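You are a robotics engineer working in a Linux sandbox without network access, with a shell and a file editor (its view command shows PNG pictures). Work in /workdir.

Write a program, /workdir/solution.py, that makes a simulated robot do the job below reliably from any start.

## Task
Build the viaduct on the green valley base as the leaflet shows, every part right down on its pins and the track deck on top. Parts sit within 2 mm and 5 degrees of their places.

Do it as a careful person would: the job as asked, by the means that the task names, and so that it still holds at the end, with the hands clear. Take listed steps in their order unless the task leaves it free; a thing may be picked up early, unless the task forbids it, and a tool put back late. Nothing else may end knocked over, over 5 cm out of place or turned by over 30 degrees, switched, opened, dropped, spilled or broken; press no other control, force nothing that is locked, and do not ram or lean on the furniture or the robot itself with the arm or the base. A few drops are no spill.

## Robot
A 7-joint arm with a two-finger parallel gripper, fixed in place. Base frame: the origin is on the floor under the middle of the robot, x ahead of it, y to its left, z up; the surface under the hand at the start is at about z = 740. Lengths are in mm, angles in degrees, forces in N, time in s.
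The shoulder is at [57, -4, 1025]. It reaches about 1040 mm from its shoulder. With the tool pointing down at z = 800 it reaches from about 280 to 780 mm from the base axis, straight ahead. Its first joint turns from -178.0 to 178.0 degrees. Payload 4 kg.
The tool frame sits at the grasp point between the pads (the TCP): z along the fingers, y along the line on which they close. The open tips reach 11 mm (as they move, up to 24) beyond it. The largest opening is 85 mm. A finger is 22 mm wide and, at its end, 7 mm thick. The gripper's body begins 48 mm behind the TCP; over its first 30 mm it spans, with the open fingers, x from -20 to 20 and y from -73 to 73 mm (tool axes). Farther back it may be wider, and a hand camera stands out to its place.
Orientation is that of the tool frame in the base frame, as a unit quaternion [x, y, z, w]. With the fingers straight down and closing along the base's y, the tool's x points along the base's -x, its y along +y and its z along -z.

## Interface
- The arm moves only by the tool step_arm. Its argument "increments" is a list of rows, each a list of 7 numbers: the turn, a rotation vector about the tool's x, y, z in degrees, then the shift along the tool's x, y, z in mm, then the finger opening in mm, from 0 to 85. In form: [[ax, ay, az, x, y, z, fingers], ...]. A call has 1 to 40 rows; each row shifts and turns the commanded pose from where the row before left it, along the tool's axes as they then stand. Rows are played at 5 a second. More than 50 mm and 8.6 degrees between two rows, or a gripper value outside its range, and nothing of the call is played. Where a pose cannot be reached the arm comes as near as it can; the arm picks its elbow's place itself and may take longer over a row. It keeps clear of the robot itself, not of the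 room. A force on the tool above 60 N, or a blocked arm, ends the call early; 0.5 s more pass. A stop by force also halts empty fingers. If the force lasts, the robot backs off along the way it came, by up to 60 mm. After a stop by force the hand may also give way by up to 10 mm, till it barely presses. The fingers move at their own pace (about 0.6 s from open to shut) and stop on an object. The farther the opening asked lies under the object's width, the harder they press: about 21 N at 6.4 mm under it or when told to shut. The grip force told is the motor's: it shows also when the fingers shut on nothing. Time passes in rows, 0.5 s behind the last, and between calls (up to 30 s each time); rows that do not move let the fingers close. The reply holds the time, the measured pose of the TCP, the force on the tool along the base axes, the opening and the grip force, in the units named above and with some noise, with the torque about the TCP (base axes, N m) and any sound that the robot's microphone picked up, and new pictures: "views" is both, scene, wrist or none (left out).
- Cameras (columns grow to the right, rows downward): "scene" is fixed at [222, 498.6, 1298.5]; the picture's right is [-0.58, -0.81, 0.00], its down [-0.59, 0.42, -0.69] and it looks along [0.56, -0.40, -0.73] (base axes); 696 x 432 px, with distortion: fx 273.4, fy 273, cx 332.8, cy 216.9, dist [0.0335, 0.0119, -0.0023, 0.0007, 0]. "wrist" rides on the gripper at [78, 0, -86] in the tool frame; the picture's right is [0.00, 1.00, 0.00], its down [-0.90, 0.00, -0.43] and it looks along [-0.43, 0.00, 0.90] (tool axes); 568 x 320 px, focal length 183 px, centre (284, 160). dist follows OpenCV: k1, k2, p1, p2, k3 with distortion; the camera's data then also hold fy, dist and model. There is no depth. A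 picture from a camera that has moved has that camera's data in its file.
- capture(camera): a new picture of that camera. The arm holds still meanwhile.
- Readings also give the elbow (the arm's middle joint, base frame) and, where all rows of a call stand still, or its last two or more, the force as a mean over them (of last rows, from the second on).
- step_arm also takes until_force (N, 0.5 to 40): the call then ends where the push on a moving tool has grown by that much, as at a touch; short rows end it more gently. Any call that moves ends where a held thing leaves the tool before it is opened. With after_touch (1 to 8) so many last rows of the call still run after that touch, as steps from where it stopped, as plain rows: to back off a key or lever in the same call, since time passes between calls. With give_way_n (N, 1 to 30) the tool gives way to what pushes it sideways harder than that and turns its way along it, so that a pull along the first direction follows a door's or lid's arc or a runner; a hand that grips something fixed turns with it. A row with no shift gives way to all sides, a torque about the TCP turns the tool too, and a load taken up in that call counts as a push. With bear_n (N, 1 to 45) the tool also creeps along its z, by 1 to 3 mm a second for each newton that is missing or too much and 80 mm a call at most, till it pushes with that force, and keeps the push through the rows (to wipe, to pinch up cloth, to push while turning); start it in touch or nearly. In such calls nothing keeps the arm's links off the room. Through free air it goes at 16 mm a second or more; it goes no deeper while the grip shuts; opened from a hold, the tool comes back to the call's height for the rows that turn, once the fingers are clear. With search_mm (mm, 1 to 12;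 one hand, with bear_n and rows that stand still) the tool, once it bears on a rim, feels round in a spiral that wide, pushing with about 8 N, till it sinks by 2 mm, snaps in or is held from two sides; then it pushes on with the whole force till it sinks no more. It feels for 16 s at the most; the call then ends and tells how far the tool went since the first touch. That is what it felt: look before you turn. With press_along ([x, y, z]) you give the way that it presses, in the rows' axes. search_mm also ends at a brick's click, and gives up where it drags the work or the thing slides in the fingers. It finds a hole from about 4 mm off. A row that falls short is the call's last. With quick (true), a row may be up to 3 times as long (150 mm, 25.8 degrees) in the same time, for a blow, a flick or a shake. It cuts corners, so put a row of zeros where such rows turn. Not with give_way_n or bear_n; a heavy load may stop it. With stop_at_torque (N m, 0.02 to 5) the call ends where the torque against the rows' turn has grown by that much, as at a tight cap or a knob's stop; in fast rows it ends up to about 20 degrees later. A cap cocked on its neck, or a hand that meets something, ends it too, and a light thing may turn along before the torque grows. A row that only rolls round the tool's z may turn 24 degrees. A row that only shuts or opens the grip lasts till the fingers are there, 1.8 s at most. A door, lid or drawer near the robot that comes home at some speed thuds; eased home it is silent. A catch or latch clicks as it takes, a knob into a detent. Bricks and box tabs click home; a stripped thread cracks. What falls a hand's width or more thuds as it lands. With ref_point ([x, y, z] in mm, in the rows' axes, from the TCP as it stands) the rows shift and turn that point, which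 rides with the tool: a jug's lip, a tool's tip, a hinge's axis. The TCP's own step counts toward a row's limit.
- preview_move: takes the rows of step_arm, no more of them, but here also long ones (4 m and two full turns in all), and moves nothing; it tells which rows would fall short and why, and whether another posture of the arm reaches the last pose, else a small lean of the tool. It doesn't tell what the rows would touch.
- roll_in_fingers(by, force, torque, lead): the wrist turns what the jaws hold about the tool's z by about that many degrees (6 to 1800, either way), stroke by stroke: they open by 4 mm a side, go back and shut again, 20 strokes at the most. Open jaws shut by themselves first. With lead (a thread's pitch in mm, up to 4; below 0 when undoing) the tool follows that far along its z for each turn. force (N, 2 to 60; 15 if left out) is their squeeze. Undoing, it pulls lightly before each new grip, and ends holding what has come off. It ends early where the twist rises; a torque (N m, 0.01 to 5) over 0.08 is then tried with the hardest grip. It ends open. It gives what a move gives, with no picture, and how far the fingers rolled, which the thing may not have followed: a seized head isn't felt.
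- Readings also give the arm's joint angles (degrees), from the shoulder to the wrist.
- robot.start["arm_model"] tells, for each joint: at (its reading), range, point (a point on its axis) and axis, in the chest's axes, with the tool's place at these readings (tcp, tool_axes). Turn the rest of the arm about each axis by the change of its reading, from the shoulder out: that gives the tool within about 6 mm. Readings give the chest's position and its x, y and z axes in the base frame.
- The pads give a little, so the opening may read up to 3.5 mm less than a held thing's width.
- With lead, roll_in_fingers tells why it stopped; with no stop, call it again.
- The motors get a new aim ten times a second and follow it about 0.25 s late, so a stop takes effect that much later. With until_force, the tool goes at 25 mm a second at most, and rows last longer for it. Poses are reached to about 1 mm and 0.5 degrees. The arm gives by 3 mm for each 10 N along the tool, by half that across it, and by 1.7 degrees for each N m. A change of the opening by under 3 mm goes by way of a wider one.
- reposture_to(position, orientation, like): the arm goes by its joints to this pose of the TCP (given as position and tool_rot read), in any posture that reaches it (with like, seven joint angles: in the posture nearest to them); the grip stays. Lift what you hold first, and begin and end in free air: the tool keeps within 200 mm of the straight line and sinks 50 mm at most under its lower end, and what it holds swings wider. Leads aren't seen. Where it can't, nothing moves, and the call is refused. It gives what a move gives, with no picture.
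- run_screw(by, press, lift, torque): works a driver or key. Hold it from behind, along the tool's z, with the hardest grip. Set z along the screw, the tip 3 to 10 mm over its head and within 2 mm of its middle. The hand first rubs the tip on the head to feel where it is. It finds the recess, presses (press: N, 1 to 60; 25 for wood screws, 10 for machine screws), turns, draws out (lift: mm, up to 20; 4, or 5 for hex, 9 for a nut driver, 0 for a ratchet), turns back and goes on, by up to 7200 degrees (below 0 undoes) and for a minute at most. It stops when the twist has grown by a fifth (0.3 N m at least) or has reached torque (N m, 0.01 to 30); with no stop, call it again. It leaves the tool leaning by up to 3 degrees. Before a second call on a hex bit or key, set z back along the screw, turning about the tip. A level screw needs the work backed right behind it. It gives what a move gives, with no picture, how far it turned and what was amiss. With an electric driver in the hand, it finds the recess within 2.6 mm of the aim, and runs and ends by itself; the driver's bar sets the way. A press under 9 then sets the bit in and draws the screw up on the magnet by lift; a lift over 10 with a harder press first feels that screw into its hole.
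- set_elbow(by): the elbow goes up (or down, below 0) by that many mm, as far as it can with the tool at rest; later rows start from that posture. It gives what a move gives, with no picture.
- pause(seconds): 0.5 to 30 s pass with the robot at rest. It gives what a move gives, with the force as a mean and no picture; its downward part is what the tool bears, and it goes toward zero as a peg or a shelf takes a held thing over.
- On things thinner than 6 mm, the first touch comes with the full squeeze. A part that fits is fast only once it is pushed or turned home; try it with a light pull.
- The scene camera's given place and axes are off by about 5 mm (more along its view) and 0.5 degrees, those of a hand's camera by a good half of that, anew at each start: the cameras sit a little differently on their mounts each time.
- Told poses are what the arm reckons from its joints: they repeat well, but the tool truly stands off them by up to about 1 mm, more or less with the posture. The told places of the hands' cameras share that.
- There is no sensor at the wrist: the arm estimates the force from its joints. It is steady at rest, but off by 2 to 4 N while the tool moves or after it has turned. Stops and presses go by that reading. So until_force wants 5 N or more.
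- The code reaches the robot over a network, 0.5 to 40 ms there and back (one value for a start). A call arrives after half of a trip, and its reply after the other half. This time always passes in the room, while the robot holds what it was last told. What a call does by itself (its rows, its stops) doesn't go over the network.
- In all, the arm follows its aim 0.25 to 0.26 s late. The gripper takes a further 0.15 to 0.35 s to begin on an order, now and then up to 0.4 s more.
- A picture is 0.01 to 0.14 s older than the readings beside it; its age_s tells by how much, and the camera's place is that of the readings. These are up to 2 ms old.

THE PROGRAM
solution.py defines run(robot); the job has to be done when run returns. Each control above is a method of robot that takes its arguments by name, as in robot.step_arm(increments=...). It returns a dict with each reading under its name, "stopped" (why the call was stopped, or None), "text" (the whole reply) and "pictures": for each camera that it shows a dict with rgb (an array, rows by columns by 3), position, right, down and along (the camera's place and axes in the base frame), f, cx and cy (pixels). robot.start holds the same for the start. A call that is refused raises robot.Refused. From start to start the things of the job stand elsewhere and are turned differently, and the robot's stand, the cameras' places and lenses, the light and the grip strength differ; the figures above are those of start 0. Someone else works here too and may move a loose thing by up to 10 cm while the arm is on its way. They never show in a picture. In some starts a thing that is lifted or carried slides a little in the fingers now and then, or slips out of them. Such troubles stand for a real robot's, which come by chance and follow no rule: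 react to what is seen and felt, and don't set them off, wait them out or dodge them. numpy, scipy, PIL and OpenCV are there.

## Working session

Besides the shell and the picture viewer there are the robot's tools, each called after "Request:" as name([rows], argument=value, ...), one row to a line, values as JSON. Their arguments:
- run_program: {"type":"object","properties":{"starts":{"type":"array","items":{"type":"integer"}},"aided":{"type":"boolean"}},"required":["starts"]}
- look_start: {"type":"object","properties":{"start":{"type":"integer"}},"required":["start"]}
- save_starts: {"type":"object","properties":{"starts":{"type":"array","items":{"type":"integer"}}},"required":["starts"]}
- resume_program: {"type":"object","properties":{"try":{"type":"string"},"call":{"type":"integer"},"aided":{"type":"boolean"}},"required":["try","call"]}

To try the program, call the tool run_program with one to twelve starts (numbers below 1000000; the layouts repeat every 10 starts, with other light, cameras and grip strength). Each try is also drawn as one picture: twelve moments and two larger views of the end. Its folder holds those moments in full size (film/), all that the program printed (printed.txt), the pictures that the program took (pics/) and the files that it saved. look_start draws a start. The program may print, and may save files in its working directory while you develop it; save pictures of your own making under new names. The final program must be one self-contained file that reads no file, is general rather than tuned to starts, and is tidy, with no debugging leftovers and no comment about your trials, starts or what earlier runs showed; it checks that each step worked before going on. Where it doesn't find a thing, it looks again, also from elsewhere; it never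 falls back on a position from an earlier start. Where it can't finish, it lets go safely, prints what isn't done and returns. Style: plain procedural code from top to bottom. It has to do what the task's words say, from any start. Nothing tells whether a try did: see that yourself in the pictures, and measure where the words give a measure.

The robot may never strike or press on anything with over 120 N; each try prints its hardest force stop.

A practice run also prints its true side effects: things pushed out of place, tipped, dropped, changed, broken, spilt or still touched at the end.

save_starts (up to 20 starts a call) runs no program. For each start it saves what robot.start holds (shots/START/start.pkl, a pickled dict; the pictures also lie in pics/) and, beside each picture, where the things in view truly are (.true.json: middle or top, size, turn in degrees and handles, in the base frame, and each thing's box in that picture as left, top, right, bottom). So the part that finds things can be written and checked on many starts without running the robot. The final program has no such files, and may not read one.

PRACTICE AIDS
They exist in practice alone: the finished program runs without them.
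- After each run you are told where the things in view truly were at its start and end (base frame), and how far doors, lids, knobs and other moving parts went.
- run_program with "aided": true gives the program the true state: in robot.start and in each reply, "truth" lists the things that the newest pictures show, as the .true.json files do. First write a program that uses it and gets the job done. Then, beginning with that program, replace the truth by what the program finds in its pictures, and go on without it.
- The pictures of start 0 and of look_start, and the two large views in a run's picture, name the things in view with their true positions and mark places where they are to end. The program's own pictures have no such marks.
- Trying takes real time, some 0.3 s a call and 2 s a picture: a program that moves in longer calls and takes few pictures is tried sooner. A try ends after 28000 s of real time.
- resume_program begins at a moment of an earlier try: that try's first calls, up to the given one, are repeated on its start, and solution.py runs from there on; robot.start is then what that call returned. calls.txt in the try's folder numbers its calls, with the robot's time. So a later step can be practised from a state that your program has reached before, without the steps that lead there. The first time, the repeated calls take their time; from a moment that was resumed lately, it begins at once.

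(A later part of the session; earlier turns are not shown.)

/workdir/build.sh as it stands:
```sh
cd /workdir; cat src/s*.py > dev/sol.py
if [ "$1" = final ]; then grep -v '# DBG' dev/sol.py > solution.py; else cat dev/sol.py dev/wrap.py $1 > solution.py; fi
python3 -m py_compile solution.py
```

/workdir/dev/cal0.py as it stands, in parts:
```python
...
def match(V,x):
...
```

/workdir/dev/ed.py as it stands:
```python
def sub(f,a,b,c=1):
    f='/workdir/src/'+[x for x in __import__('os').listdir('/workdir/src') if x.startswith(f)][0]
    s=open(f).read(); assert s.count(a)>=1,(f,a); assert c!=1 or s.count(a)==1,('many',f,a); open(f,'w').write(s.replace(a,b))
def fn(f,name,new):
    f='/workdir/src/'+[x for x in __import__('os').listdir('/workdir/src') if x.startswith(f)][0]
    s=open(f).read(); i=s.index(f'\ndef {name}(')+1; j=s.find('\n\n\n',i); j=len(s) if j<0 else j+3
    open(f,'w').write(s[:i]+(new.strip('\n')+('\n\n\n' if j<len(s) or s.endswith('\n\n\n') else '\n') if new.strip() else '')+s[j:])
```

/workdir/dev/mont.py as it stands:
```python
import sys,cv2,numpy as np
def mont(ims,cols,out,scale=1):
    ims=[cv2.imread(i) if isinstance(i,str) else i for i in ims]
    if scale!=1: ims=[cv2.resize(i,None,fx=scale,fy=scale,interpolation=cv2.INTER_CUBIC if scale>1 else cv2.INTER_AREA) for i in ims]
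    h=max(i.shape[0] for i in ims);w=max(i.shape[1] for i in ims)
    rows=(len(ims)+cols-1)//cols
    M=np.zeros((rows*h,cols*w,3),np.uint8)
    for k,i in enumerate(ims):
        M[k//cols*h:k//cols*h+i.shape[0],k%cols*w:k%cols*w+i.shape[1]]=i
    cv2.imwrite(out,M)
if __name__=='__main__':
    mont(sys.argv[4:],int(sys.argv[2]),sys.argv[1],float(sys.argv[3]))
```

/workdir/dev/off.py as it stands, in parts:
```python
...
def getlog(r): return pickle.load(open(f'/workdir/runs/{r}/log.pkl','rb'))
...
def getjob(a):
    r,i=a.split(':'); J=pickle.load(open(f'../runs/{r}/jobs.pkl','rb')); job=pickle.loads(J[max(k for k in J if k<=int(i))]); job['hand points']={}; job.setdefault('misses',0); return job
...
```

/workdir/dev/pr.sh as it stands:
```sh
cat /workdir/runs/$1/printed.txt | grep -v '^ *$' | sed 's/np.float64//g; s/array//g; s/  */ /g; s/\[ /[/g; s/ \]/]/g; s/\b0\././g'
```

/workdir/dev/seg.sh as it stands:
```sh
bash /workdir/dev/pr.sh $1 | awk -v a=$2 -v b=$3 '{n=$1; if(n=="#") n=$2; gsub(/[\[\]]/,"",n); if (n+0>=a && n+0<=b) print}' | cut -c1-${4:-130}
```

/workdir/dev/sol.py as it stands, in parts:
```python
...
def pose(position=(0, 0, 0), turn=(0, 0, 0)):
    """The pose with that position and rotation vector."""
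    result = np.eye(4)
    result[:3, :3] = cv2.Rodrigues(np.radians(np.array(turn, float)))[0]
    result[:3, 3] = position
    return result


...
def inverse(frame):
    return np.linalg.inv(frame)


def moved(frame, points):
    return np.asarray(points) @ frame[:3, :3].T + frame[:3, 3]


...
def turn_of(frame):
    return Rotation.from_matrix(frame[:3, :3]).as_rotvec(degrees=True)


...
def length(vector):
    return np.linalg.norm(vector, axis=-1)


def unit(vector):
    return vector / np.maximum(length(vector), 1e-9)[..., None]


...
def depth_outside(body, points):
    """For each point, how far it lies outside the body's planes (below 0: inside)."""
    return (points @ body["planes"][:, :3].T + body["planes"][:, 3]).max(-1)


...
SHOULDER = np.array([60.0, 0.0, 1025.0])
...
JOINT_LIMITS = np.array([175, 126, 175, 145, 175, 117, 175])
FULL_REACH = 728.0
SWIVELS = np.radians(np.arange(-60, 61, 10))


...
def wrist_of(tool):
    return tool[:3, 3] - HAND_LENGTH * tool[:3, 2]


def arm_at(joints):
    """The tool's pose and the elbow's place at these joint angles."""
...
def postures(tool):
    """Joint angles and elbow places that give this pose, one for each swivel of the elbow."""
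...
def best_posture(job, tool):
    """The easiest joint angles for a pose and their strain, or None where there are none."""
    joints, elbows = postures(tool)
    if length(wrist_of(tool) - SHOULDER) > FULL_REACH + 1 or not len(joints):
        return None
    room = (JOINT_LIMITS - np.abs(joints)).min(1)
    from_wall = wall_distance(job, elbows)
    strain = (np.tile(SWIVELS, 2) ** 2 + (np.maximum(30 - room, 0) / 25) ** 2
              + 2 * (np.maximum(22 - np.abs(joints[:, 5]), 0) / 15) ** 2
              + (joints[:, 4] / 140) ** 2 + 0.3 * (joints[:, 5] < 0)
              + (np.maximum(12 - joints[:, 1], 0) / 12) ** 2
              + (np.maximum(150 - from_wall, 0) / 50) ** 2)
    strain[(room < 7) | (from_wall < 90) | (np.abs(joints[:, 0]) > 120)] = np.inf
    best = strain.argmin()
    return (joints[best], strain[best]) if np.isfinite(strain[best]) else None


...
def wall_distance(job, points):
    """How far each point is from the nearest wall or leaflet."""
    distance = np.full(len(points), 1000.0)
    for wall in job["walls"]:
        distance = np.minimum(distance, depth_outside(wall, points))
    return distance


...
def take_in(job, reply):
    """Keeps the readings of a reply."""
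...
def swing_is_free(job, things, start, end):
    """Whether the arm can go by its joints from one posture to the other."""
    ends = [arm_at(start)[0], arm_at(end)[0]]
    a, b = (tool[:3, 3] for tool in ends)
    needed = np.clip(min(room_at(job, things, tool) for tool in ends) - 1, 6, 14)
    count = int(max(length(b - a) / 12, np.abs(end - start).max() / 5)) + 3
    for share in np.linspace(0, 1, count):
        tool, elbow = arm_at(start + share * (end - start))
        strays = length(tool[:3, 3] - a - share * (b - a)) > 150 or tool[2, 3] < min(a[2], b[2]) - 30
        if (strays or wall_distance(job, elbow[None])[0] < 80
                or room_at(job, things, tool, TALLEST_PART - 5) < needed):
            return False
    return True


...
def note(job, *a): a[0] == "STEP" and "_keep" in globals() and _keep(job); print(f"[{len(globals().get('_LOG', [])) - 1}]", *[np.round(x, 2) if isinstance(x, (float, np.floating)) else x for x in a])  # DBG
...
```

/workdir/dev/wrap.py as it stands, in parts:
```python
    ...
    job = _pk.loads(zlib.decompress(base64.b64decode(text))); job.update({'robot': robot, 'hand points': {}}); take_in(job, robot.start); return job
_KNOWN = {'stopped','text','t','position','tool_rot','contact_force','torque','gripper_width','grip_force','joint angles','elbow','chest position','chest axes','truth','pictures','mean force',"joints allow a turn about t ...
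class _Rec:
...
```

Request:
resume_program(try="013_start38", call=295)

```text
start 38: the program ran to its end; ended at 756 s after 76 calls; force stops 0; side effects: none; picture: runs/016_start38/film.png
truly, at the start (base frame, mm): stone abutment middle [450.0, -42.0, 771.0], turned 55.0 degrees; stone abutment middle [477.0, 203.0, 771.0], turned -41.0 degrees; pier footing middle [613.0, 119.0, 751.0], turned -8.0 degrees; short stone pier middle [622.0, 44.0, 763.0], turned -174.0 degrees; pier cap middle [693.0, -75.0, 748.0], turned -99.0 degrees; pier footing middle [818.0, 335.0, 751.0], turned -42.0 degrees; tall stone pier middle [591.0, -60.0, 775.0], turned -164.0 degrees; pier cap middle [723.0, -208.0, 748.0], turned -154.0 degrees; pier footing middle [477.0, 66.0, 751.0], turned -139.0 degrees; medium stone pier middle [687.0, 63.0, 769.0], turned -132.0 degrees; pier cap middle [381.0, 47.0, 748.0], turned -68.0 degrees; girder span middle [609.0, 266.0, 748.0], turned 160.0 degrees; girder span middle [548.0, 358.0, 748.0], turned 22.0 degrees; girder span middle [646.0, -196.0, 748.0], turned -110.0 degrees; girder span middle [438.0, -171.0, 748.0], turned -154.0 degrees; track deck middle [542.0, 43.0, 748.0], turned -90.0 degrees
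truly, at the end (base frame, mm): stone abutment middle [770.0, -147.0, 831.0], turned -90.0 degrees; stone abutment middle [770.0, 232.0, 831.0], turned 90.0 degrees; pier footing middle [770.0, 133.0, 787.0], turned -90.0 degrees; short stone pier middle [770.0, 133.0, 813.0], turned 90.0 degrees; pier cap middle [770.0, 43.0, 836.0], turned -90.0 degrees; pier footing middle [770.0, -47.0, 775.0], turned 90.0 degrees; tall stone pier middle [770.0, 43.0, 801.0], turned -90.0 degrees; pier cap middle [770.0, -47.0, 836.0], turned -90.0 degrees; pier footing middle [770.0, 43.0, 763.0], turned -90.0 degrees; medium stone pier middle [770.0, -47.0, 807.0], turned -90.0 degrees; pier cap middle [771.0, 133.0, 836.0], turned -90.0 degrees; girder span middle [609.0, 266.0, 748.0], turned 160.0 degrees; girder span middle [548.0, 358.0, 748.0], turned 22.0 degrees; girder span middle [646.0, -196.0, 748.0], turned -110.0 degrees; girder span middle [438.0, -171.0, 748.0], turned -154.0 degrees; track deck middle [542.0, 43.0, 748.0], turned -90.0 degrees
```

```bash
cd /workdir; for r in 014_start35 015_start37 016_start38; do bash dev/pr.sh $r | grep -v "  *look\|slide\|hand\|seated"| cut -c1-120; done; bash dev/seg.sh 013_start31 60 165 140
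```

```text
[0] STEP ('footing', 90) shove ('footing', ([853., 298.]), ([., ., 1.]), (3.4))
[23] searched 5 [] [('footing', ([841.33, 302.44, 746.8]), ([., ., 1.]), (.82))]
[23] STEP ('footing', 90) shove ('footing', ([841., 302.]), ([., ., 1.]), (3.2))
[49] searched 5 [] [('footing', ([788.3 , 317.56, 746.8]), ([., ., 1.]), (.82))]
[49] STEP ('footing', 90) park ('footing', ([788., 318.]), ([., ., 1.]), (5.4))
[56] grip 56.0 56.0
[63] parked .48
[77] searched 5 [] [('footing', ([451.06, 183.26, 746.8]), ([., ., 1.]), (.84))]
[77] STEP ('footing', 90) fit ('footing', ([451., 183.]), ([., ., 1.]), (3.1))
[84] grip 26.0 26.0
[90] lowered [. .] .55 [-1.1 .35 .55 . .11 .38] [-3.6, -1.9, 6.0]
real 180 cpu 53 pics 24
[0] STEP ('cap', 90) shove ('cap', ([769., -253.]), ([., ., 1.]), (4.6))
# 9 step_arm 496.3 stopped in row 12: the arm was blocked (upper arm on something outside); the commanded pose is now th
# 10 step_arm 497.2 None {'hardest press of base, trunk or arm so far': '63 N', 'stops so far': 1}
# 11 step_arm 498.5 None {'hardest press of base, trunk or arm so far': '63 N', 'stops so far': 1}
# 12 step_arm 499.4 None {'hardest press of base, trunk or arm so far': '63 N', 'stops so far': 1}
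# 13 step_arm 500.4 None {'hardest press of base, trunk or arm so far': '63 N', 'stops so far': 1}
# 14 reposture_to 508.1 None {'hardest press of base, trunk or arm so far': '63 N', 'stops so far': 1}
# 15 step_arm 508.8 None {'hardest press of base, trunk or arm so far': '63 N', 'stops so far': 1}
# 16 reposture_to 510.1 None {'hardest press of base, trunk or arm so far': '63 N', 'stops so far': 1}
# 17 step_arm 510.9 None {'hardest press of base, trunk or arm so far': '63 N', 'stops so far': 1}
# 18 reposture_to 512.5 None {'hardest press of base, trunk or arm so far': '63 N', 'stops so far': 1}
# 19 step_arm 513.2 None {'hardest press of base, trunk or arm so far': '63 N', 'stops so far': 1}
# 20 step_arm 514.0 None {'hardest press of base, trunk or arm so far': '63 N', 'stops so far': 1}
# 21 reposture_to 515.3 None {'hardest press of base, trunk or arm so far': '63 N', 'stops so far': 1}
# 22 step_arm 516.2 None {'hardest press of base, trunk or arm so far': '63 N', 'stops so far': 1}
# 23 step_arm 517.0 None {'hardest press of base, trunk or arm so far': '63 N', 'stops so far': 1}
# 24 reposture_to 518.8 None {'hardest press of base, trunk or arm so far': '63 N', 'stops so far': 1}
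# 25 step_arm 519.5 None {'hardest press of base, trunk or arm so far': '63 N', 'stops so far': 1}
[25] searched 5 [] [('cap', ([735.23, -245.41, 745.8]), ([., ., 1.]), (.82))]
[25] STEP ('cap', 90) shove ('cap', ([735., -245.]), ([., ., 1.]), (2.2))
# 26 step_arm 550.4 None {'hardest press of base, trunk or arm so far': '63 N', 'stops so far': 1}
# 27 step_arm 551.3 None {'hardest press of base, trunk or arm so far': '63 N', 'stops so far': 1}
# 28 reposture_to 558.3 None {'hardest press of base, trunk or arm so far': '63 N', 'stops so far': 1}
# 29 step_arm 559.2 None {'hardest press of base, trunk or arm so far': '63 N', 'stops so far': 1}
# 30 step_arm 560.1 None {'hardest press of base, trunk or arm so far': '63 N', 'stops so far': 1}
# 31 step_arm 560.9 None {'hardest press of base, trunk or arm so far': '63 N', 'stops so far': 1}
# 32 step_arm 563.6 None {'hardest press of base, trunk or arm so far': '63 N', 'stops so far': 1}
# 33 step_arm 566.3 None {'hardest press of base, trunk or arm so far': '63 N', 'stops so far': 1}
# 34 step_arm 569.9 None {'hardest press of base, trunk or arm so far': '63 N', 'stops so far': 1}
# 35 step_arm 570.8 None {'hardest press of base, trunk or arm so far': '63 N', 'stops so far': 1}
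# 36 step_arm 572.1 None {'hardest press of base, trunk or arm so far': '63 N', 'stops so far': 1}
# 37 step_arm 573.0 None {'hardest press of base, trunk or arm so far': '63 N', 'stops so far': 1}
# 38 step_arm 573.8 None {'hardest press of base, trunk or arm so far': '63 N', 'stops so far': 1}
# 39 reposture_to 581.4 None {'hardest press of base, trunk or arm so far': '63 N', 'stops so far': 1}
# 40 step_arm 582.1 None {'hardest press of base, trunk or arm so far': '63 N', 'stops so far': 1}
# 41 reposture_to 583.4 None {'hardest press of base, trunk or arm so far': '63 N', 'stops so far': 1}
# 42 step_arm 584.1 None {'hardest press of base, trunk or arm so far': '63 N', 'stops so far': 1}
# 43 reposture_to 585.9 None {'hardest press of base, trunk or arm so far': '63 N', 'stops so far': 1}
# 44 step_arm 586.6 None {'hardest press of base, trunk or arm so far': '63 N', 'stops so far': 1}
# 45 reposture_to 588.3 None {'hardest press of base, trunk or arm so far': '63 N', 'stops so far': 1}
# 46 step_arm 589.0 None {'hardest press of base, trunk or arm so far': '63 N', 'stops so far': 1}
# 47 reposture_to 590.8 None {'hardest press of base, trunk or arm so far': '63 N', 'stops so far': 1}
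# 48 step_arm 591.5 None {'hardest press of base, trunk or arm so far': '63 N', 'stops so far': 1}
[48] searched 5 [] [('cap', ([693.41, -231.11, 745.8]), ([., ., 1.]), (.82))]
[48] STEP ('cap', 90) fit ('cap', ([693., -231.]), ([., ., 1.]), (2.2))
# 49 step_arm 598.2 None {'hardest press of base, trunk or arm so far': '63 N', 'stops so far': 1}
# 50 reposture_to 601.8 None {'hardest press of base, trunk or arm so far': '63 N', 'stops so far': 1}
# 51 step_arm 602.5 None {'hardest press of base, trunk or arm so far': '63 N', 'stops so far': 1}
# 52 step_arm 603.2 None {'hardest press of base, trunk or arm so far': '63 N', 'stops so far': 1}
# 53 step_arm 606.2 None {'hardest press of base, trunk or arm so far': '63 N', 'stops so far': 1}
# 54 step_arm 609.0 None {'hardest press of base, trunk or arm so far': '63 N', 'stops so far': 1}
# 55 step_arm 610.3 None {'hardest press of base, trunk or arm so far': '63 N', 'stops so far': 1}
# 56 step_arm 611.0 None {'hardest press of base, trunk or arm so far': '63 N', 'stops so far': 1}
[56] grip 24.1 24.0
# 57 step_arm 612.1 None {'hardest press of base, trunk or arm so far': '63 N', 'stops so far': 1}
# 58 step_arm 613.4 None {'hardest press of base, trunk or arm so far': '63 N', 'stops so far': 1}
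# 59 step_arm 614.6 None {'hardest press of base, trunk or arm so far': '63 N', 'stops so far': 1}
# 60 step_arm 615.3 None {'hardest press of base, trunk or arm so far': '63 N', 'stops so far': 1}
# 61 reposture_to 618.8 None {'hardest press of base, trunk or arm so far': '63 N', 'stops so far': 1}
# 62 step_arm 619.7 None {'hardest press of base, trunk or arm so far': '63 N', 'stops so far': 1}
# 63 step_arm 620.4 None {'hardest press of base, trunk or arm so far': '63 N', 'stops so far': 1}
# 64 step_arm 623.6 None {'hardest press of base, trunk or arm so far': '63 N', 'stops so far': 1}
[64] lowered [. .] .35 [.15 -.88 .35 -.58 -.21 .2] [-2.5, .4, 6.4]
# 65 step_arm 625.2 None {'hardest press of base, trunk or arm so far': '63 N', 'stops so far': 1}
# 66 step_arm 626.1 None {'hardest press of base, trunk or arm so far': '63 N', 'stops so far': 1}
# 67 step_arm 627.0 None {'hardest press of base, trunk or arm so far': '63 N', 'stops so far': 1}
# 68 step_arm 627.8 None {'hardest press of base, trunk or arm so far': '63 N', 'stops so far': 1}
real 166 cpu 56 pics 17
[0] STEP ('cap', 90) shove ('cap', ([807., -242.]), ([., ., 1.]), (6.5))
[29] searched 5 [] [('cap', ([793.33, -244.93, 745.8]), ([., ., 1.]), (.67))]
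[29] STEP ('cap', 90) park ('cap', ([793., -245.]), ([., ., 1.]), (9.0))
[37] grip 24.8 29.72
[45] parked 1.36
[59] searched 5 [] [('cap', ([409.73, 269.81, 745.8]), ([., ., 1.]), (.69))]
[59] STEP ('cap', 90) fit ('cap', ([410., 270.]), ([., ., 1.]), (.6))
[66] grip 38.2 38.0
[72] lowered [. .] -.2 [-.42 .14 -.2 .49 -.16 -.12] [-1.1, -.4, 5.7]
real 164 cpu 36 pics 18
# 61 reposture_to 166.3 the held thing left the tool; the commanded pose is now the measured one {'heard': 'thud'}
# 61 POSTURE [-13. 60. -. 36. -. 85. -77.] [-14.6, 51.7, 1.1, 51.8, -1.0, 76.5, -51.2]
[62] SLIPPED [674.7 -162.9 902.6]
[75] CHECK 4
[75] seated? abutment [.09 -.32 . . . -.05] True .79 .79
[87] GONE cap [622.09 -101.77 746.2] .41
[87] GONE medium pier [539.88 -110.47 765.2] .44
[87] searched 5 ['medium pier'] [('abutment', ([558.81, -135.38, 759.2]), ([., 1., .]), (.79))]
[97] searched 5 [] [('medium pier', ([531.63, -58.37, 749.2]), ([1., ., .]), (.83))]
[97] STEP ('abutment', 190) False ('abutment', ([559., -135.]), (4.7))
[103] look [-.03 . .] .71
[107] grip 39.9 40.0 [.34 -.86 -.26]
# 111 REFUSED reposture_to it found no way there; nothing moved
[118] parked 2.43
[132] searched 5 [] [('abutment', ([577.77, -159.06, 769.7]), ([., ., 1.]), (.68))]
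[132] STEP ('abutment', 190) True ('abutment', ([578., -159.]), (.3))
[136] GONE abutment [577.77 -159.06 769.7] .0
[136] NO PICK
[147] searched 5 [] [('abutment', ([621.99, -196.99, 769.7]), ([., ., 1.]), (.66))]
[147] STEP ('abutment', 190) True ('abutment', ([622., -197.]), (.8))
[151] look [.03 .19 -.08] .63
[155] grip 38.0 38.0 [.79 -.03 -.74]
[162] slide .0 .82 .52
[162] hand [-.4 -.18 -.23] .77
[163] lowered [. .] -.2 [-.53 .42 -.2 .18 .01 -.31] [-2.0, .1, 5.9]
```

```bash
cd /workdir/dev; sed -i "s/'mean force',/'mean force','stops so far','hardest press of base, trunk or arm so far',/" wrap.py; grep -l "hardest press" ../runs/*/printed.txt; python3 - <<'E'
from off import *
log=getlog('015_start37'); job=getjob('013_start37:218')
for i in range(4,11):
    r=log[i][2]; take_in(job,r); print(i,log[i][0],r['position'],r['joint angles'],r['elbow'],wall_distance(job,np.array([r['elbow'],wrist_of(job['tool'])])),wrist_of(job['tool']).round(),r['contact_force'])
print(log[9][2]['text'][:400])
print(best_posture(job,job['tool']))
E
ls ../runs/015_start37/film
```

```text
../runs/015_start37/printed.txt
4 step_arm [801.0, -255.7, 925.4] [-40.5, 53.2, -27.9, 66.2, -3.2, 28.0, 140.9] [311.1, -222.1, 1279.0] [120.51  63.57] [ 594. -279. 1154.] [-1.4, -0.3, 1.6]
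5 step_arm [801.3, -257.7, 850.8] [-41.4, 59.6, -29.3, 69.2, -1.6, 19.7, 143.3] [327.0, -243.8, 1240.9] [98.79 62.39] [ 593. -280. 1079.] [-1.4, 0.2, 2.1]
6 step_arm [801.4, -257.6, 849.8] [-41.4, 59.6, -29.2, 69.1, -1.6, 19.9, 143.3] [327.0, -243.2, 1240.0] [99.39 62.32] [ 595. -280. 1079.] [-0.8, -0.5, 1.7]
7 step_arm [801.7, -255.9, 797.1] [-41.5, 64.5, -29.8, 70.6, -0.1, 13.7, 144.2] [339.0, -256.0, 1209.1] [86.57 66.42] [ 593. -276. 1025.] [-0.8, 0.3, 0.9]
8 step_arm [800.8, -256.6, 767.7] [-42.1, 67.7, -30.7, 70.1, 1.0, 12.0, 145.1] [344.1, -265.1, 1186.9] [77.46 63.49] [ 593. -279.  996.] [0.2, -1.2, 0.6]
9 step_arm [755.8, -243.7, 769.6] [-46.2, 64.2, -32.7, 82.3, 3.0, 4.5, 145.4] [316.9, -276.9, 1211.2] [65.7  76.95] [ 546. -265.  996.] [-0.7, 2.0, -1.2]
10 step_arm [755.8, -243.7, 781.4] [-46.2, 62.9, -32.7, 82.3, 2.9, 5.5, 144.8] [314.0, -274.0, 1218.9] [68.6  76.95] [ 547. -265. 1009.] [0.3, 1.7, -0.2]
t: 496.3
position: [755.8, -243.7, 769.6]
tool_rot: [0.541, 0.757, 0.242, 0.274]
contact_force: [-0.7, 2.0, -1.2]
torque: [-0.26, -0.39, -0.19]
gripper_width: 0.0
grip_force: 35.2
joint angles: [-46.2, 64.2, -32.7, 82.3, 3.0, 4.5, 145.4]
elbow: [316.9, -276.9, 1211.2]
joints allow a turn about the tool's z of: [360.0, -90.0]
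the upper arm leant on something, up to 64 N
chest position: [0.2, 0.1, 1
(array([ -28.59,   57.44,   -0.  ,   83.08,  -84.69,   22.7 , -145.91]), np.float64(0.367229413352132))
00_0s.png
01_32s.png
02_57s.png
03_107s.png
04_134s.png
05_169s.png
06_215s.png
07_271s.png
08_346s.png
09_406s.png
10_511s.png
11_628s.png
```

```bash
cd /workdir/dev; cat > t27.py <<'E'
from off import *
for d in sorted(glob.glob(f'../runs/{sys.argv[1]}_*')):
    r=d.split('/')[-1]; log=getlog(r); job=getjob(r+':9999')
    E=[(wall_distance(job,np.array([o['elbow']]))[0],i,o['joint angles'][2]) for i,(n,k,o) in enumerate(log) if isinstance(o,dict)]
    print(r,np.round(sorted(E)[:12:4]).tolist(),'max j3',max(abs(e[2]) for e in E[5:]),'walls',np.round([depth_outside(w,SHOULDER[None])[0] for w in job['walls']]))
E
python3 t27.py 013
```

```text
013_start30 [[162.0, 448.0, -13.0], [181.0, 345.0, -4.0], [182.0, 380.0, -4.0]] max j3 20.9 walls [857. 853. 821. 393.]
013_start31 [[134.0, 106.0, 15.0], [146.0, 104.0, 16.0], [149.0, 620.0, 0.0]] max j3 51.3 walls [776. 809. 813. 293.]
013_start32 [[164.0, 484.0, -1.0], [186.0, 131.0, -1.0], [194.0, 227.0, 1.0]] max j3 46.2 walls [776. 780. 806. 342.]
013_start33 [[174.0, 333.0, -3.0], [175.0, 336.0, -3.0], [179.0, 330.0, -3.0]] max j3 37.3 walls [839. 840. 873. 335.]
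013_start34 [[121.0, 320.0, -26.0], [123.0, 319.0, -27.0], [137.0, 325.0, -32.0]] max j3 60.7 walls [776. 776. 807. 292.]
013_start35 [[153.0, 554.0, -0.0], [185.0, 57.0, -3.0], [188.0, 1.0, -75.0]] max j3 41.7 walls [855. 856. 824. 293.]
013_start36 [[160.0, 487.0, -12.0], [166.0, 405.0, -15.0], [173.0, 512.0, -12.0]] max j3 44.4 walls [791. 777. 806. 394.]
013_start37 [[227.0, 132.0, 2.0], [229.0, 171.0, 2.0], [230.0, 349.0, 0.0]] max j3 27.6 walls [834. 822. 856. 343.]
013_start38 [[146.0, 483.0, -2.0], [160.0, 279.0, -2.0], [160.0, 278.0, -2.0]] max j3 19.7 walls [823. 832. 863. 293.]
013_start39 [[183.0, 399.0, -14.0], [199.0, 281.0, -18.0], [217.0, 280.0, -16.0]] max j3 40.3 walls [821. 809. 776. 443.]
```

```bash
cd /workdir && python3 - <<'E'
import sys; sys.path.insert(0,'/workdir/dev')
from ed import *
sub('s2','(np.maximum(150 - from_wall, 0) / 50) ** 2','(np.maximum(190 - from_wall, 0) / 60) ** 2')
sub('s2','(from_wall < 90)','(from_wall < ELBOW_ROOM + 25)')
sub('s2','FULL_REACH = 728.0\n','FULL_REACH = 728.0\nELBOW_ROOM = 90.0\n')
sub('s3','elbow[None])[0] < 80','elbow[None])[0] < ELBOW_ROOM')
fn('s3','slide','''
def safe_share(job, goal):
    """How much of the straight way to a pose the tool can go before the elbow nears a wall."""
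    elbow, now, then = job["reply"]["elbow"], postures(job["tool"])[1], postures(goal)[1]
    if not (len(now) and len(then)):
        return 1.0
    swivel = length(now - elbow).argmin()
    first, last = wall_distance(job, np.array([elbow, elbow + then[swivel] - now[swivel]]))
    return max(first - ELBOW_ROOM, 0) / (first - last) if last < min(first - 1, ELBOW_ROOM) else 1.0


def slide(job, goal, step=30.0, **options):
    """Moves the tool straight toward a pose."""
    start, share = job["tool"], safe_share(job, goal)
    shift, turn = share * (goal - start)[:3, 3], share * turn_of(inverse(start) @ goal)
    count = int(np.clip(np.ceil(max(length(shift) / step, length(turn) / 5)), 1, 40))
    rows = [[*turn / count, *shift @ (start @ pose(turn=turn * k / count))[:3, :3] / count,
             job["grip"]] for k in range(count)]
    take_in(job, job["robot"].step_arm(increments=np.array(rows).tolist(), **options))
''')
E
grep -n "if slide\|= slide\|and slide(" src/*.py; cat > dev/xd.py <<'E'

_swing0 = swing
_rng = None
def swing(job, tool, joints, halvings=2):
    t = job["held"]
    if t and halvings == 2 and "step" in t and t["step"] not in _dropped and _rng.random() < 0.4:
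        _dropped.add(t["step"])
        now = np.array(job["reply"]["joint angles"]); f = _rng.uniform(0.15, 1.0)
        q = now + f * (joints - now)
        _swing0(job, arm_at(q)[0], q)
        way = unit((tool[:3, 3] - job["tool"][:3, 3]) * (1, 1, 0)) * min(25, length((tool - job["tool"])[:2, 3]) / 3) @ job["tool"][:3, :3]
        take_in(job, job["robot"].step_arm(increments=[[0, 0, 0, *map(float, way), min(job["opening"] + 6, 85)]] * 3))
        note(job, "TESTDROP", t["kind"], moved(inverse(job["front"]), job["tool"][:3, 3]).round())
        job["reply"] = dict(job["reply"], stopped="test")
        return False
    if t and "step" in t: _dropped.add(t["step"])
    return _swing0(job, tool, joints, halvings)
_dropped = set()
_run0 = _run
def _run(robot):
    global _rng
    _rng = np.random.default_rng(int(np.asarray(robot.start["pictures"]["wrist"]["rgb"]).sum()))
    _run0(robot)
E
bash build.sh dev/xd.py
```

```text
(no output)
```

Request:
run_program(starts=[40,41,42,43,44,45,46,47])

```text
start 40: the program ran to its end; ended at 1472 s after 708 calls; force stops 0; side effects: none; picture: runs/017_start40/film.png
truly, at the start (base frame, mm): stone abutment middle [608.0, -347.0, 771.0], turned 78.0 degrees; stone abutment middle [449.0, 127.0, 771.0], turned 11.0 degrees; pier footing middle [418.0, -9.0, 751.0], turned -155.0 degrees; short stone pier middle [540.0, -313.0, 763.0], turned -162.0 degrees; pier cap middle [437.0, 64.0, 748.0], turned -19.0 degrees; pier footing middle [491.0, 247.0, 751.0], turned 87.0 degrees; tall stone pier middle [664.0, -215.0, 775.0], turned 65.0 degrees; pier cap middle [642.0, -42.0, 748.0], turned -87.0 degrees; pier footing middle [691.0, 41.0, 751.0], turned 82.0 degrees; medium stone pier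 middle [688.0, -117.0, 769.0], turned -159.0 degrees; pier cap middle [591.0, -92.0, 748.0], turned 100.0 degrees; girder span middle [713.0, 231.0, 748.0], turned 14.0 degrees; girder span middle [588.0, 90.0, 748.0], turned -96.0 degrees; girder span middle [438.0, -189.0, 748.0], turned 24.0 degrees; girder span middle [421.0, -110.0, 748.0], turned -158.0 degrees; track deck middle [535.0, -56.0, 748.0], turned -91.0 degrees
truly, at the end (base frame, mm): stone abutment middle [770.0, 133.0, 831.0], turned 90.0 degrees; stone abutment middle [770.0, -247.0, 831.0], turned -90.0 degrees; pier footing middle [770.0, 33.0, 787.0], turned -90.0 degrees; short stone pier middle [770.0, 33.0, 813.0], turned 90.0 degrees; pier cap middle [437.0, 64.0, 748.0], turned -19.0 degrees; pier footing middle [770.0, -147.0, 775.0], turned -90.0 degrees; tall stone pier middle [450.0, 166.0, 749.0], turned 90.0 degrees; pier cap middle [642.0, -42.0, 748.0], turned -87.0 degrees; pier footing middle [770.0, -57.0, 763.0], turned -91.0 degrees; medium stone pier middle [688.0, -117.0, 769.0], turned -159.0 degrees; pier cap middle [591.0, -92.0, 748.0], turned 100.0 degrees; girder span middle [713.0, 231.0, 748.0], turned 14.0 degrees; girder span middle [588.0, 90.0, 748.0], turned -96.0 degrees; girder span middle [438.0, -189.0, 748.0], turned 24.0 degrees; girder span middle [421.0, -110.0, 748.0], turned -158.0 degrees; track deck middle [535.0, -56.0, 748.0], turned -91.0 degrees

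start 41: the program ran to its end; ended at 1613 s after 704 calls; force stops 0; side effects: none; picture: runs/017_start41/film.png
truly, at the start (base frame, mm): stone abutment middle [606.0, -172.0, 771.0], turned -38.0 degrees; stone abutment middle [616.0, 162.0, 771.0], turned -178.0 degrees; pier footing middle [399.0, 251.0, 751.0], turned -94.0 degrees; short stone pier middle [703.0, -209.0, 763.0], turned 86.0 degrees; pier cap middle [623.0, -101.0, 748.0], turned 10.0 degrees; pier footing middle [458.0, 359.0, 751.0], turned -129.0 degrees; tall stone pier middle [567.0, -234.0, 775.0], turned -102.0 degrees; pier cap middle [541.0, 410.0, 748.0], turned -175.0 degrees; pier footing middle [587.0, 36.0, 751.0], turned -118.0 degrees; medium stone pier middle [540.0, -110.0, 769.0], turned 94.0 degrees; pier cap middle [558.0, 103.0, 748.0], turned -62.0 degrees; girder span middle [364.0, 149.0, 748.0], turned 120.0 degrees; girder span middle [644.0, 276.0, 748.0], turned -128.0 degrees; girder span middle [402.0, -63.0, 748.0], turned 66.0 degrees; girder span middle [378.0, -197.0, 748.0], turned 60.0 degrees; track deck middle [492.0, 43.0, 748.0], turned -90.0 degrees
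truly, at the end (base frame, mm): stone abutment middle [720.0, -147.0, 831.0], turned -89.0 degrees; stone abutment middle [720.0, 233.0, 831.0], turned 90.0 degrees; pier footing middle [720.0, -47.0, 775.0], turned 90.0 degrees; short stone pier middle [776.0, 59.0, 766.0], turned 68.0 degrees; pier cap middle [623.0, -101.0, 748.0], turned 10.0 degrees; pier footing middle [720.0, 43.0, 763.0], turned -89.0 degrees; tall stone pier middle [567.0, -234.0, 775.0], turned -102.0 degrees; pier cap middle [541.0, 410.0, 748.0], turned -175.0 degrees; pier footing middle [720.0, 133.0, 787.0], turned -90.0 degrees; medium stone pier middle [540.0, -110.0, 769.0], turned 94.0 degrees; pier cap middle [558.0, 103.0, 748.0], turned -62.0 degrees; girder span middle [364.0, 149.0, 748.0], turned 120.0 degrees; girder span middle [644.0, 276.0, 748.0], turned -128.0 degrees; girder span middle [402.0, -63.0, 748.0], turned 66.0 degrees; girder span middle [378.0, -197.0, 748.0], turned 60.0 degrees; track deck middle [492.0, 43.0, 748.0], turned -90.0 degrees

start 42: the program ran to its end; ended at 1863 s after 962 calls; force stops 0; side effects: none; picture: runs/017_start42/film.png
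truly, at the start (base frame, mm): stone abutment middle [569.0, -217.0, 771.0], turned -122.0 degrees; stone abutment middle [475.0, 232.0, 771.0], turned 69.0 degrees; pier footing middle [599.0, 337.0, 751.0], turned -135.0 degrees; short stone pier middle [352.0, -234.0, 763.0], turned -45.0 degrees; pier cap middle [792.0, 285.0, 748.0], turned -23.0 degrees; pier footing middle [408.0, -10.0, 751.0], turned 176.0 degrees; tall stone pier middle [374.0, -111.0, 775.0], turned 71.0 degrees; pier cap middle [540.0, 176.0, 748.0], turned 163.0 degrees; pier footing middle [600.0, 94.0, 751.0], turned -93.0 degrees; medium stone pier middle [597.0, -114.0, 769.0], turned 110.0 degrees; pier cap middle [446.0, -289.0, 748.0], turned 178.0 degrees; girder span middle [618.0, 208.0, 748.0], turned -56.0 degrees; girder span middle [602.0, -38.0, 748.0], turned 20.0 degrees; girder span middle [349.0, 103.0, 748.0], turned 39.0 degrees; girder span middle [551.0, -308.0, 748.0], turned 33.0 degrees; track deck middle [492.0, -7.0, 748.0], turned -90.0 degrees
truly, at the end (base frame, mm): stone abutment middle [720.0, -197.0, 831.0], turned -90.0 degrees; stone abutment middle [720.0, 183.0, 831.0], turned 91.0 degrees; pier footing middle [720.0, -97.0, 775.0], turned 90.0 degrees; short stone pier middle [720.0, 83.0, 813.0], turned -90.0 degrees; pier cap middle [720.0, -7.0, 836.0], turned 91.0 degrees; pier footing middle [720.0, -7.0, 763.0], turned -90.0 degrees; tall stone pier middle [720.0, -7.0, 801.0], turned -90.0 degrees; pier cap middle [720.0, 83.0, 836.0], turned -91.0 degrees; pier footing middle [720.0, 83.0, 787.0], turned -90.0 degrees; medium stone pier middle [720.0, -97.0, 807.0], turned 90.0 degrees; pier cap middle [720.0, -97.0, 836.0], turned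 -90.0 degrees; girder span middle [720.0, 38.0, 848.0], turned 90.0 degrees; girder span middle [720.0, -142.0, 848.0], turned 90.0 degrees; girder span middle [720.0, 128.0, 848.0], turned 90.0 degrees; girder span middle [721.0, -52.0, 848.0], turned 90.0 degrees; track deck middle [720.0, -7.0, 857.0], turned -90.0 degrees

start 43: the program ran to its end; ended at 1497 s after 740 calls; force stops 0; side effects: none; picture: runs/017_start43/film.png
truly, at the start (base frame, mm): stone abutment middle [506.0, -377.0, 771.0], turned -166.0 degrees; stone abutment middle [569.0, -174.0, 771.0], turned 79.0 degrees; pier footing middle [603.0, -385.0, 751.0], turned -34.0 degrees; short stone pier middle [243.0, -437.0, 763.0], turned -117.0 degrees; pier cap middle [702.0, -194.0, 748.0], turned -16.0 degrees; pier footing middle [732.0, -293.0, 751.0], turned 39.0 degrees; tall stone pier middle [362.0, -274.0, 775.0], turned -118.0 degrees; pier cap middle [346.0, -667.0, 748.0], turned -140.0 degrees; pier footing middle [654.0, -295.0, 751.0], turned 55.0 degrees; medium stone pier middle [294.0, -635.0, 769.0], turned -117.0 degrees; pier cap middle [222.0, -491.0, 748.0], turned 137.0 degrees; girder span middle [462.0, -178.0, 748.0], turned 65.0 degrees; girder span middle [584.0, -261.0, 748.0], turned 32.0 degrees; girder span middle [421.0, -463.0, 748.0], turned -9.0 degrees; girder span middle [288.0, -293.0, 748.0], turned 112.0 degrees; track deck middle [406.0, -355.0, 748.0], turned -134.0 degrees
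truly, at the end (base frame, mm): stone abutment middle [440.0, -649.0, 831.0], turned -135.0 degrees; stone abutment middle [709.0, -380.0, 831.0], turned 45.0 degrees; pier footing middle [575.0, -514.0, 763.0], turned -135.0 degrees; short stone pier middle [638.0, -451.0, 813.0], turned -135.0 degrees; pier footing middle [638.0, -451.0, 787.0], turned 45.0 degrees; tall stone pier middle [575.0, -515.0, 801.0], turned -137.0 degrees; pier footing middle [511.0, -578.0, 775.0], turned 45.0 degrees; medium stone pier middle [511.0, -578.0, 807.0], turned -135.0 degrees; girder span middle [543.0, -546.0, 848.0], turned 45.0 degrees; girder span middle [670.0, -419.0, 848.0], turned -135.0 degrees; girder span middle [607.0, -483.0, 848.0], turned 45.0 degrees; track deck middle [575.0, -514.0, 857.0], turned 45.0 degrees; viaduct leaflet middle [649.0, -675.0, 873.0], turned -129.0 degrees

start 44: the program ran to its end; ended at 1417 s after 633 calls; force stops 0; side effects: none; picture: runs/017_start44/film.png
truly, at the start (base frame, mm): stone abutment middle [390.0, -193.0, 771.0], turned 147.0 degrees; stone abutment middle [626.0, 319.0, 771.0], turned -164.0 degrees; pier footing middle [556.0, 245.0, 751.0], turned 125.0 degrees; short stone pier middle [418.0, -73.0, 763.0], turned 109.0 degrees; pier cap middle [437.0, 358.0, 748.0], turned -133.0 degrees; pier footing middle [604.0, -60.0, 751.0], turned 103.0 degrees; tall stone pier middle [324.0, -97.0, 775.0], turned -178.0 degrees; pier cap middle [711.0, 309.0, 748.0], turned 50.0 degrees; pier footing middle [591.0, 78.0, 751.0], turned -174.0 degrees; medium stone pier middle [650.0, 134.0, 769.0], turned -62.0 degrees; pier cap middle [374.0, 35.0, 748.0], turned 95.0 degrees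; girder span middle [401.0, 232.0, 748.0], turned 51.0 degrees; girder span middle [647.0, 52.0, 748.0], turned -84.0 degrees; girder span middle [521.0, -214.0, 748.0], turned -16.0 degrees; girder span middle [563.0, -140.0, 748.0], turned -31.0 degrees; track deck middle [477.0, 103.0, 748.0], turned -90.0 degrees
truly, at the end (base frame, mm): stone abutment middle [720.0, -147.0, 831.0], turned -90.0 degrees; stone abutment middle [720.0, 233.0, 831.0], turned 90.0 degrees; pier footing middle [720.0, 43.0, 763.0], turned 90.0 degrees; short stone pier middle [418.0, -73.0, 763.0], turned 109.0 degrees; pier cap middle [437.0, 358.0, 748.0], turned -133.0 degrees; pier footing middle [720.0, 133.0, 787.0], turned 90.0 degrees; tall stone pier middle [324.0, -97.0, 775.0], turned -178.0 degrees; pier cap middle [711.0, 309.0, 748.0], turned 50.0 degrees; pier footing middle [666.0, 80.0, 762.0], turned 54.0 degrees; medium stone pier middle [650.0, 134.0, 769.0], turned -62.0 degrees; pier cap middle [374.0, 35.0, 748.0], turned 95.0 degrees; girder span middle [401.0, 232.0, 748.0], turned 51.0 degrees; girder span middle [639.0, 55.0, 748.0], turned -85.0 degrees; girder span middle [521.0, -214.0, 748.0], turned -16.0 degrees; girder span middle [563.0, -140.0, 748.0], turned -31.0 degrees; track deck middle [477.0, 103.0, 748.0], turned -90.0 degrees

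start 45: the program ran to its end; ended at 2673 s after 1183 calls; force stops 0; side effects: none; picture: runs/017_start45/film.png
truly, at the start (base frame, mm): stone abutment middle [448.0, -155.0, 771.0], turned 5.0 degrees; stone abutment middle [629.0, 359.0, 771.0], turned -176.0 degrees; pier footing middle [780.0, 318.0, 751.0], turned 3.0 degrees; short stone pier middle [654.0, -243.0, 763.0], turned 141.0 degrees; pier cap middle [478.0, 43.0, 748.0], turned -75.0 degrees; pier footing middle [649.0, 75.0, 751.0], turned 79.0 degrees; tall stone pier middle [731.0, -205.0, 775.0], turned -37.0 degrees; pier cap middle [673.0, -99.0, 748.0], turned 24.0 degrees; pier footing middle [647.0, 243.0, 751.0], turned -18.0 degrees; medium stone pier middle [616.0, -143.0, 769.0], turned -95.0 degrees; pier cap middle [535.0, -183.0, 748.0], turned 31.0 degrees; girder span middle [675.0, 1.0, 748.0], turned -30.0 degrees; girder span middle [441.0, 293.0, 748.0], turned -175.0 degrees; girder span middle [395.0, 68.0, 748.0], turned -29.0 degrees; girder span middle [456.0, -62.0, 748.0], turned 154.0 degrees; track deck middle [557.0, 113.0, 748.0], turned -92.0 degrees
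truly, at the end (base frame, mm): stone abutment middle [770.0, -147.0, 831.0], turned -90.0 degrees; stone abutment middle [770.0, 233.0, 831.0], turned 90.0 degrees; pier footing middle [770.0, -47.0, 775.0], turned -90.0 degrees; short stone pier middle [770.0, 133.0, 813.0], turned 90.0 degrees; pier cap middle [770.0, 133.0, 836.0], turned -90.0 degrees; pier footing middle [770.0, 43.0, 763.0], turned -90.0 degrees; tall stone pier middle [770.0, 43.0, 801.0], turned 91.0 degrees; pier cap middle [770.0, -47.0, 836.0], turned 89.0 degrees; pier footing middle [770.0, 133.0, 787.0], turned 90.0 degrees; medium stone pier middle [770.0, -47.0, 807.0], turned 90.0 degrees; pier cap middle [770.0, 43.0, 836.0], turned -90.0 degrees; girder span middle [770.0, 178.0, 848.0], turned 90.0 degrees; girder span middle [853.0, 2.0, 751.0], turned 87.0 degrees; girder span middle [725.0, 10.0, 760.0], turned 163.0 degrees; girder span middle [770.0, 88.0, 848.0], turned 90.0 degrees; track deck middle [557.0, 113.0, 748.0], turned -92.0 degrees

start 46: the program ran to its end; ended at 2894 s after 1238 calls; force stops 0; side effects: none; picture: runs/017_start46/film.png
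truly, at the start (base frame, mm): stone abutment middle [795.0, -266.0, 771.0], turned 22.0 degrees; stone abutment middle [361.0, 102.0, 771.0], turned 108.0 degrees; pier footing middle [513.0, 265.0, 751.0], turned 58.0 degrees; short stone pier middle [318.0, -243.0, 763.0], turned -23.0 degrees; pier cap middle [704.0, -307.0, 748.0], turned -179.0 degrees; pier footing middle [433.0, 48.0, 751.0], turned -129.0 degrees; tall stone pier middle [371.0, -128.0, 775.0], turned -11.0 degrees; pier cap middle [582.0, 201.0, 748.0], turned 166.0 degrees; pier footing middle [594.0, 62.0, 751.0], turned 152.0 degrees; medium stone pier middle [644.0, -170.0, 769.0], turned -174.0 degrees; pier cap middle [449.0, -68.0, 748.0], turned 145.0 degrees; girder span middle [689.0, 196.0, 748.0], turned 47.0 degrees; girder span middle [602.0, -40.0, 748.0], turned 25.0 degrees; girder span middle [572.0, -227.0, 748.0], turned 121.0 degrees; girder span middle [424.0, -305.0, 748.0], turned 118.0 degrees; track deck middle [505.0, -63.0, 748.0], turned -90.0 degrees
truly, at the end (base frame, mm): stone abutment middle [720.0, -247.0, 831.0], turned -91.0 degrees; stone abutment middle [720.0, 133.0, 831.0], turned 90.0 degrees; pier footing middle [720.0, -57.0, 763.0], turned 90.0 degrees; short stone pier middle [720.0, 33.0, 813.0], turned 90.0 degrees; pier cap middle [720.0, -57.0, 836.0], turned 90.0 degrees; pier footing middle [720.0, -147.0, 775.0], turned -90.0 degrees; tall stone pier middle [720.0, -57.0, 801.0], turned 90.0 degrees; pier cap middle [720.0, 33.0, 836.0], turned 90.0 degrees; pier footing middle [720.0, 33.0, 787.0], turned -90.0 degrees; medium stone pier middle [720.0, -147.0, 807.0], turned -90.0 degrees; pier cap middle [720.0, -147.0, 836.0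], turned 90.0 degrees; girder span middle [720.0, 78.0, 848.0], turned 90.0 degrees; girder span middle [720.0, -102.0, 848.0], turned -90.0 degrees; girder span middle [720.0, -12.0, 848.0], turned -90.0 degrees; track deck middle [505.0, -63.0, 748.0], turned -91.0 degrees; viaduct leaflet middle [895.0, 7.0, 873.0], turned -91.0 degrees

start 47: the program ran to its end; ended at 1429 s after 535 calls; force stops 0; side effects: none; picture: runs/017_start47/film.png
truly, at the start (base frame, mm): stone abutment middle [463.0, 14.0, 771.0], turned 24.0 degrees; stone abutment middle [791.0, 287.0, 771.0], turned 57.0 degrees; pier footing middle [441.0, 160.0, 751.0], turned -89.0 degrees; short stone pier middle [538.0, -290.0, 763.0], turned 148.0 degrees; pier cap middle [507.0, -117.0, 748.0], turned -8.0 degrees; pier footing middle [429.0, 226.0, 751.0], turned 101.0 degrees; tall stone pier middle [422.0, -115.0, 775.0], turned -84.0 degrees; pier cap middle [663.0, -4.0, 748.0], turned 4.0 degrees; pier footing middle [631.0, 286.0, 751.0], turned 118.0 degrees; medium stone pier middle [638.0, -202.0, 769.0], turned -69.0 degrees; pier cap middle [769.0, -254.0, 748.0], turned -39.0 degrees; girder span middle [662.0, 99.0, 748.0], turned -102.0 degrees; girder span middle [719.0, 228.0, 748.0], turned 5.0 degrees; girder span middle [412.0, -211.0, 748.0], turned 17.0 degrees; girder span middle [676.0, -82.0, 748.0], turned 156.0 degrees; track deck middle [563.0, -27.0, 748.0], turned -88.0 degrees
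truly, at the end (base frame, mm): stone abutment middle [770.0, 183.0, 831.0], turned 90.0 degrees; pier footing middle [441.0, 160.0, 751.0], turned -89.0 degrees; short stone pier middle [538.0, -290.0, 763.0], turned 148.0 degrees; pier cap middle [507.0, -117.0, 748.0], turned -8.0 degrees; pier footing middle [429.0, 226.0, 751.0], turned 101.0 degrees; tall stone pier middle [422.0, -115.0, 775.0], turned -84.0 degrees; pier cap middle [663.0, -4.0, 748.0], turned 4.0 degrees; pier footing middle [631.0, 286.0, 751.0], turned 118.0 degrees; medium stone pier middle [638.0, -202.0, 769.0], turned -69.0 degrees; pier cap middle [674.0, -238.0, 748.0], turned -91.0 degrees; girder span middle [662.0, 99.0, 748.0], turned -102.0 degrees; girder span middle [719.0, 228.0, 748.0], turned 5.0 degrees; girder span middle [412.0, -211.0, 748.0], turned 17.0 degrees; girder span middle [676.0, -82.0, 748.0], turned 156.0 degrees; track deck middle [563.0, -27.0, 748.0], turned -88.0 degrees; viaduct leaflet middle [943.0, -24.0, 873.0], turned -93.0 degrees
```

```bash
cd /workdir; cat > dev/drops.py <<'E'
import re,sys,glob
for f in sorted(glob.glob(f'/workdir/runs/{sys.argv[1]}_*/printed.txt')):
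    print(f.split('/')[-2],end=''); on=False
    for l in open(f):
        if 'Traceback' in l or 'blocked' in l: print('\n !!',l[:100].strip(),end='')
        if 'is built' in l: print('\n BUILT',end='')
        m=re.match(r'\[(\d+)\] +(\S+) ?(.*)',l)
        if not m: continue
        i,w,r=m.groups()
        if w=='TESTDROP': print('\n ',i,re.sub(r'[ .]+',' ',r),end=' '); on=True; t=int(i)
        elif w=='SLIPPED' and not(on and int(i)<=t+1): print('\n ',i,'REAL',end=' '); on=True; t=0
        elif on:
            if w=='STEP': print({'fit':'F','park':'P','shove':'S','None':'0'}[r.split(') ')[1].split()[0]],end='')
            elif w in('surveyed','searched'): print(('V' if w=='surveyed' else 's')+('' if '[] [' in r else '?'),end='')
            elif w in('BAD','NO','GONE'): print(w[0].lower(),end='')
            elif w=='lowered' and abs(float(r.split(']')[1].split()[0]))<2: print(' ok',i,end=''); on=False
    print()
E
python3 dev/drops.py 017
```

```text
017_start40
  58 abutment [-224 -131 167 ] gsF ok 96
  268 short pier [113 -97 139 ] sPsPsF ok 362
017_start41
  81 footing [-135 -57 169 ] sF ok 122
  160 footing [ 90 -17 131 ] sPsPsF ok 280
  300 short pier [ 11 7 185 ] s?V?0V?0V?0V?0V?0V?0V?0V?0V?0V?0V?0V?0V?0
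017_start42
  82 footing [-89 0 112 ] sF ok 144
  218 tall pier [ 79 -209 168 ] sPsPsF ok 309
  403 girder [-127 -4 161 ] sF ok 466
  483 girder [-44 -1 161 ] PsFsF ok 601
  728 girder [ 5 -47 155 ] sPbsPbsPbsFsF ok 891
 BUILT
017_start43
  82 footing [-91 -4 186 ] sF ok 144
  368 cap [ 0 -4 144 ] sF ok 432
  468 cap [ 89 -17 133 ] F
  486 girder [-87 -30 169 ] sF ok 538
  582 girder [-47 -23 162 ] sF ok 642
 BUILT
017_start44
  102 footing [-89 0 160 ] sF ok 162
  178 footing [ -0 -18 133 ] sPsF ok 266
  283 footing [ 72 -25 122 ] s?gs?sSbsSsSbs0V?0V?0V?0VPbsPbsPbsPbsPbsS
017_start45
  98 footing [ 0 -1 128 ] sF ok 157
  225 short pier [-87 -9 204 ] sPsPsF ok 339
  398 cap [-14 -15 141 ] sF ok 437
  470 cap [ 57 -24 163 ] sPsPsFbsF ok 591
  629 girder [-143 -79 168 ] sF ok 669
  685 girder [ 43 -3 164 ] sF ok 750
017_start46
  97 footing [ -1 0 116 ] gs?s?sFsF ok 225
  240 footing [ 35 -19 116 ] sPsPsPsF ok 364
  421 medium pier [ 90 -0 136 ] gsPnn
  479 REAL sPsF ok 532
  548 cap [-91 -0 141 ] sF ok 606
  652 cap [-62 -41 149 ] sF ok 693
  844 girder [ 80 7 185 ] s0V0V0V0V0V0V0V0V0V0V0V0V0
017_start47
  44 abutment [-185 -1 158 ] s?s?V?F ok 138
```

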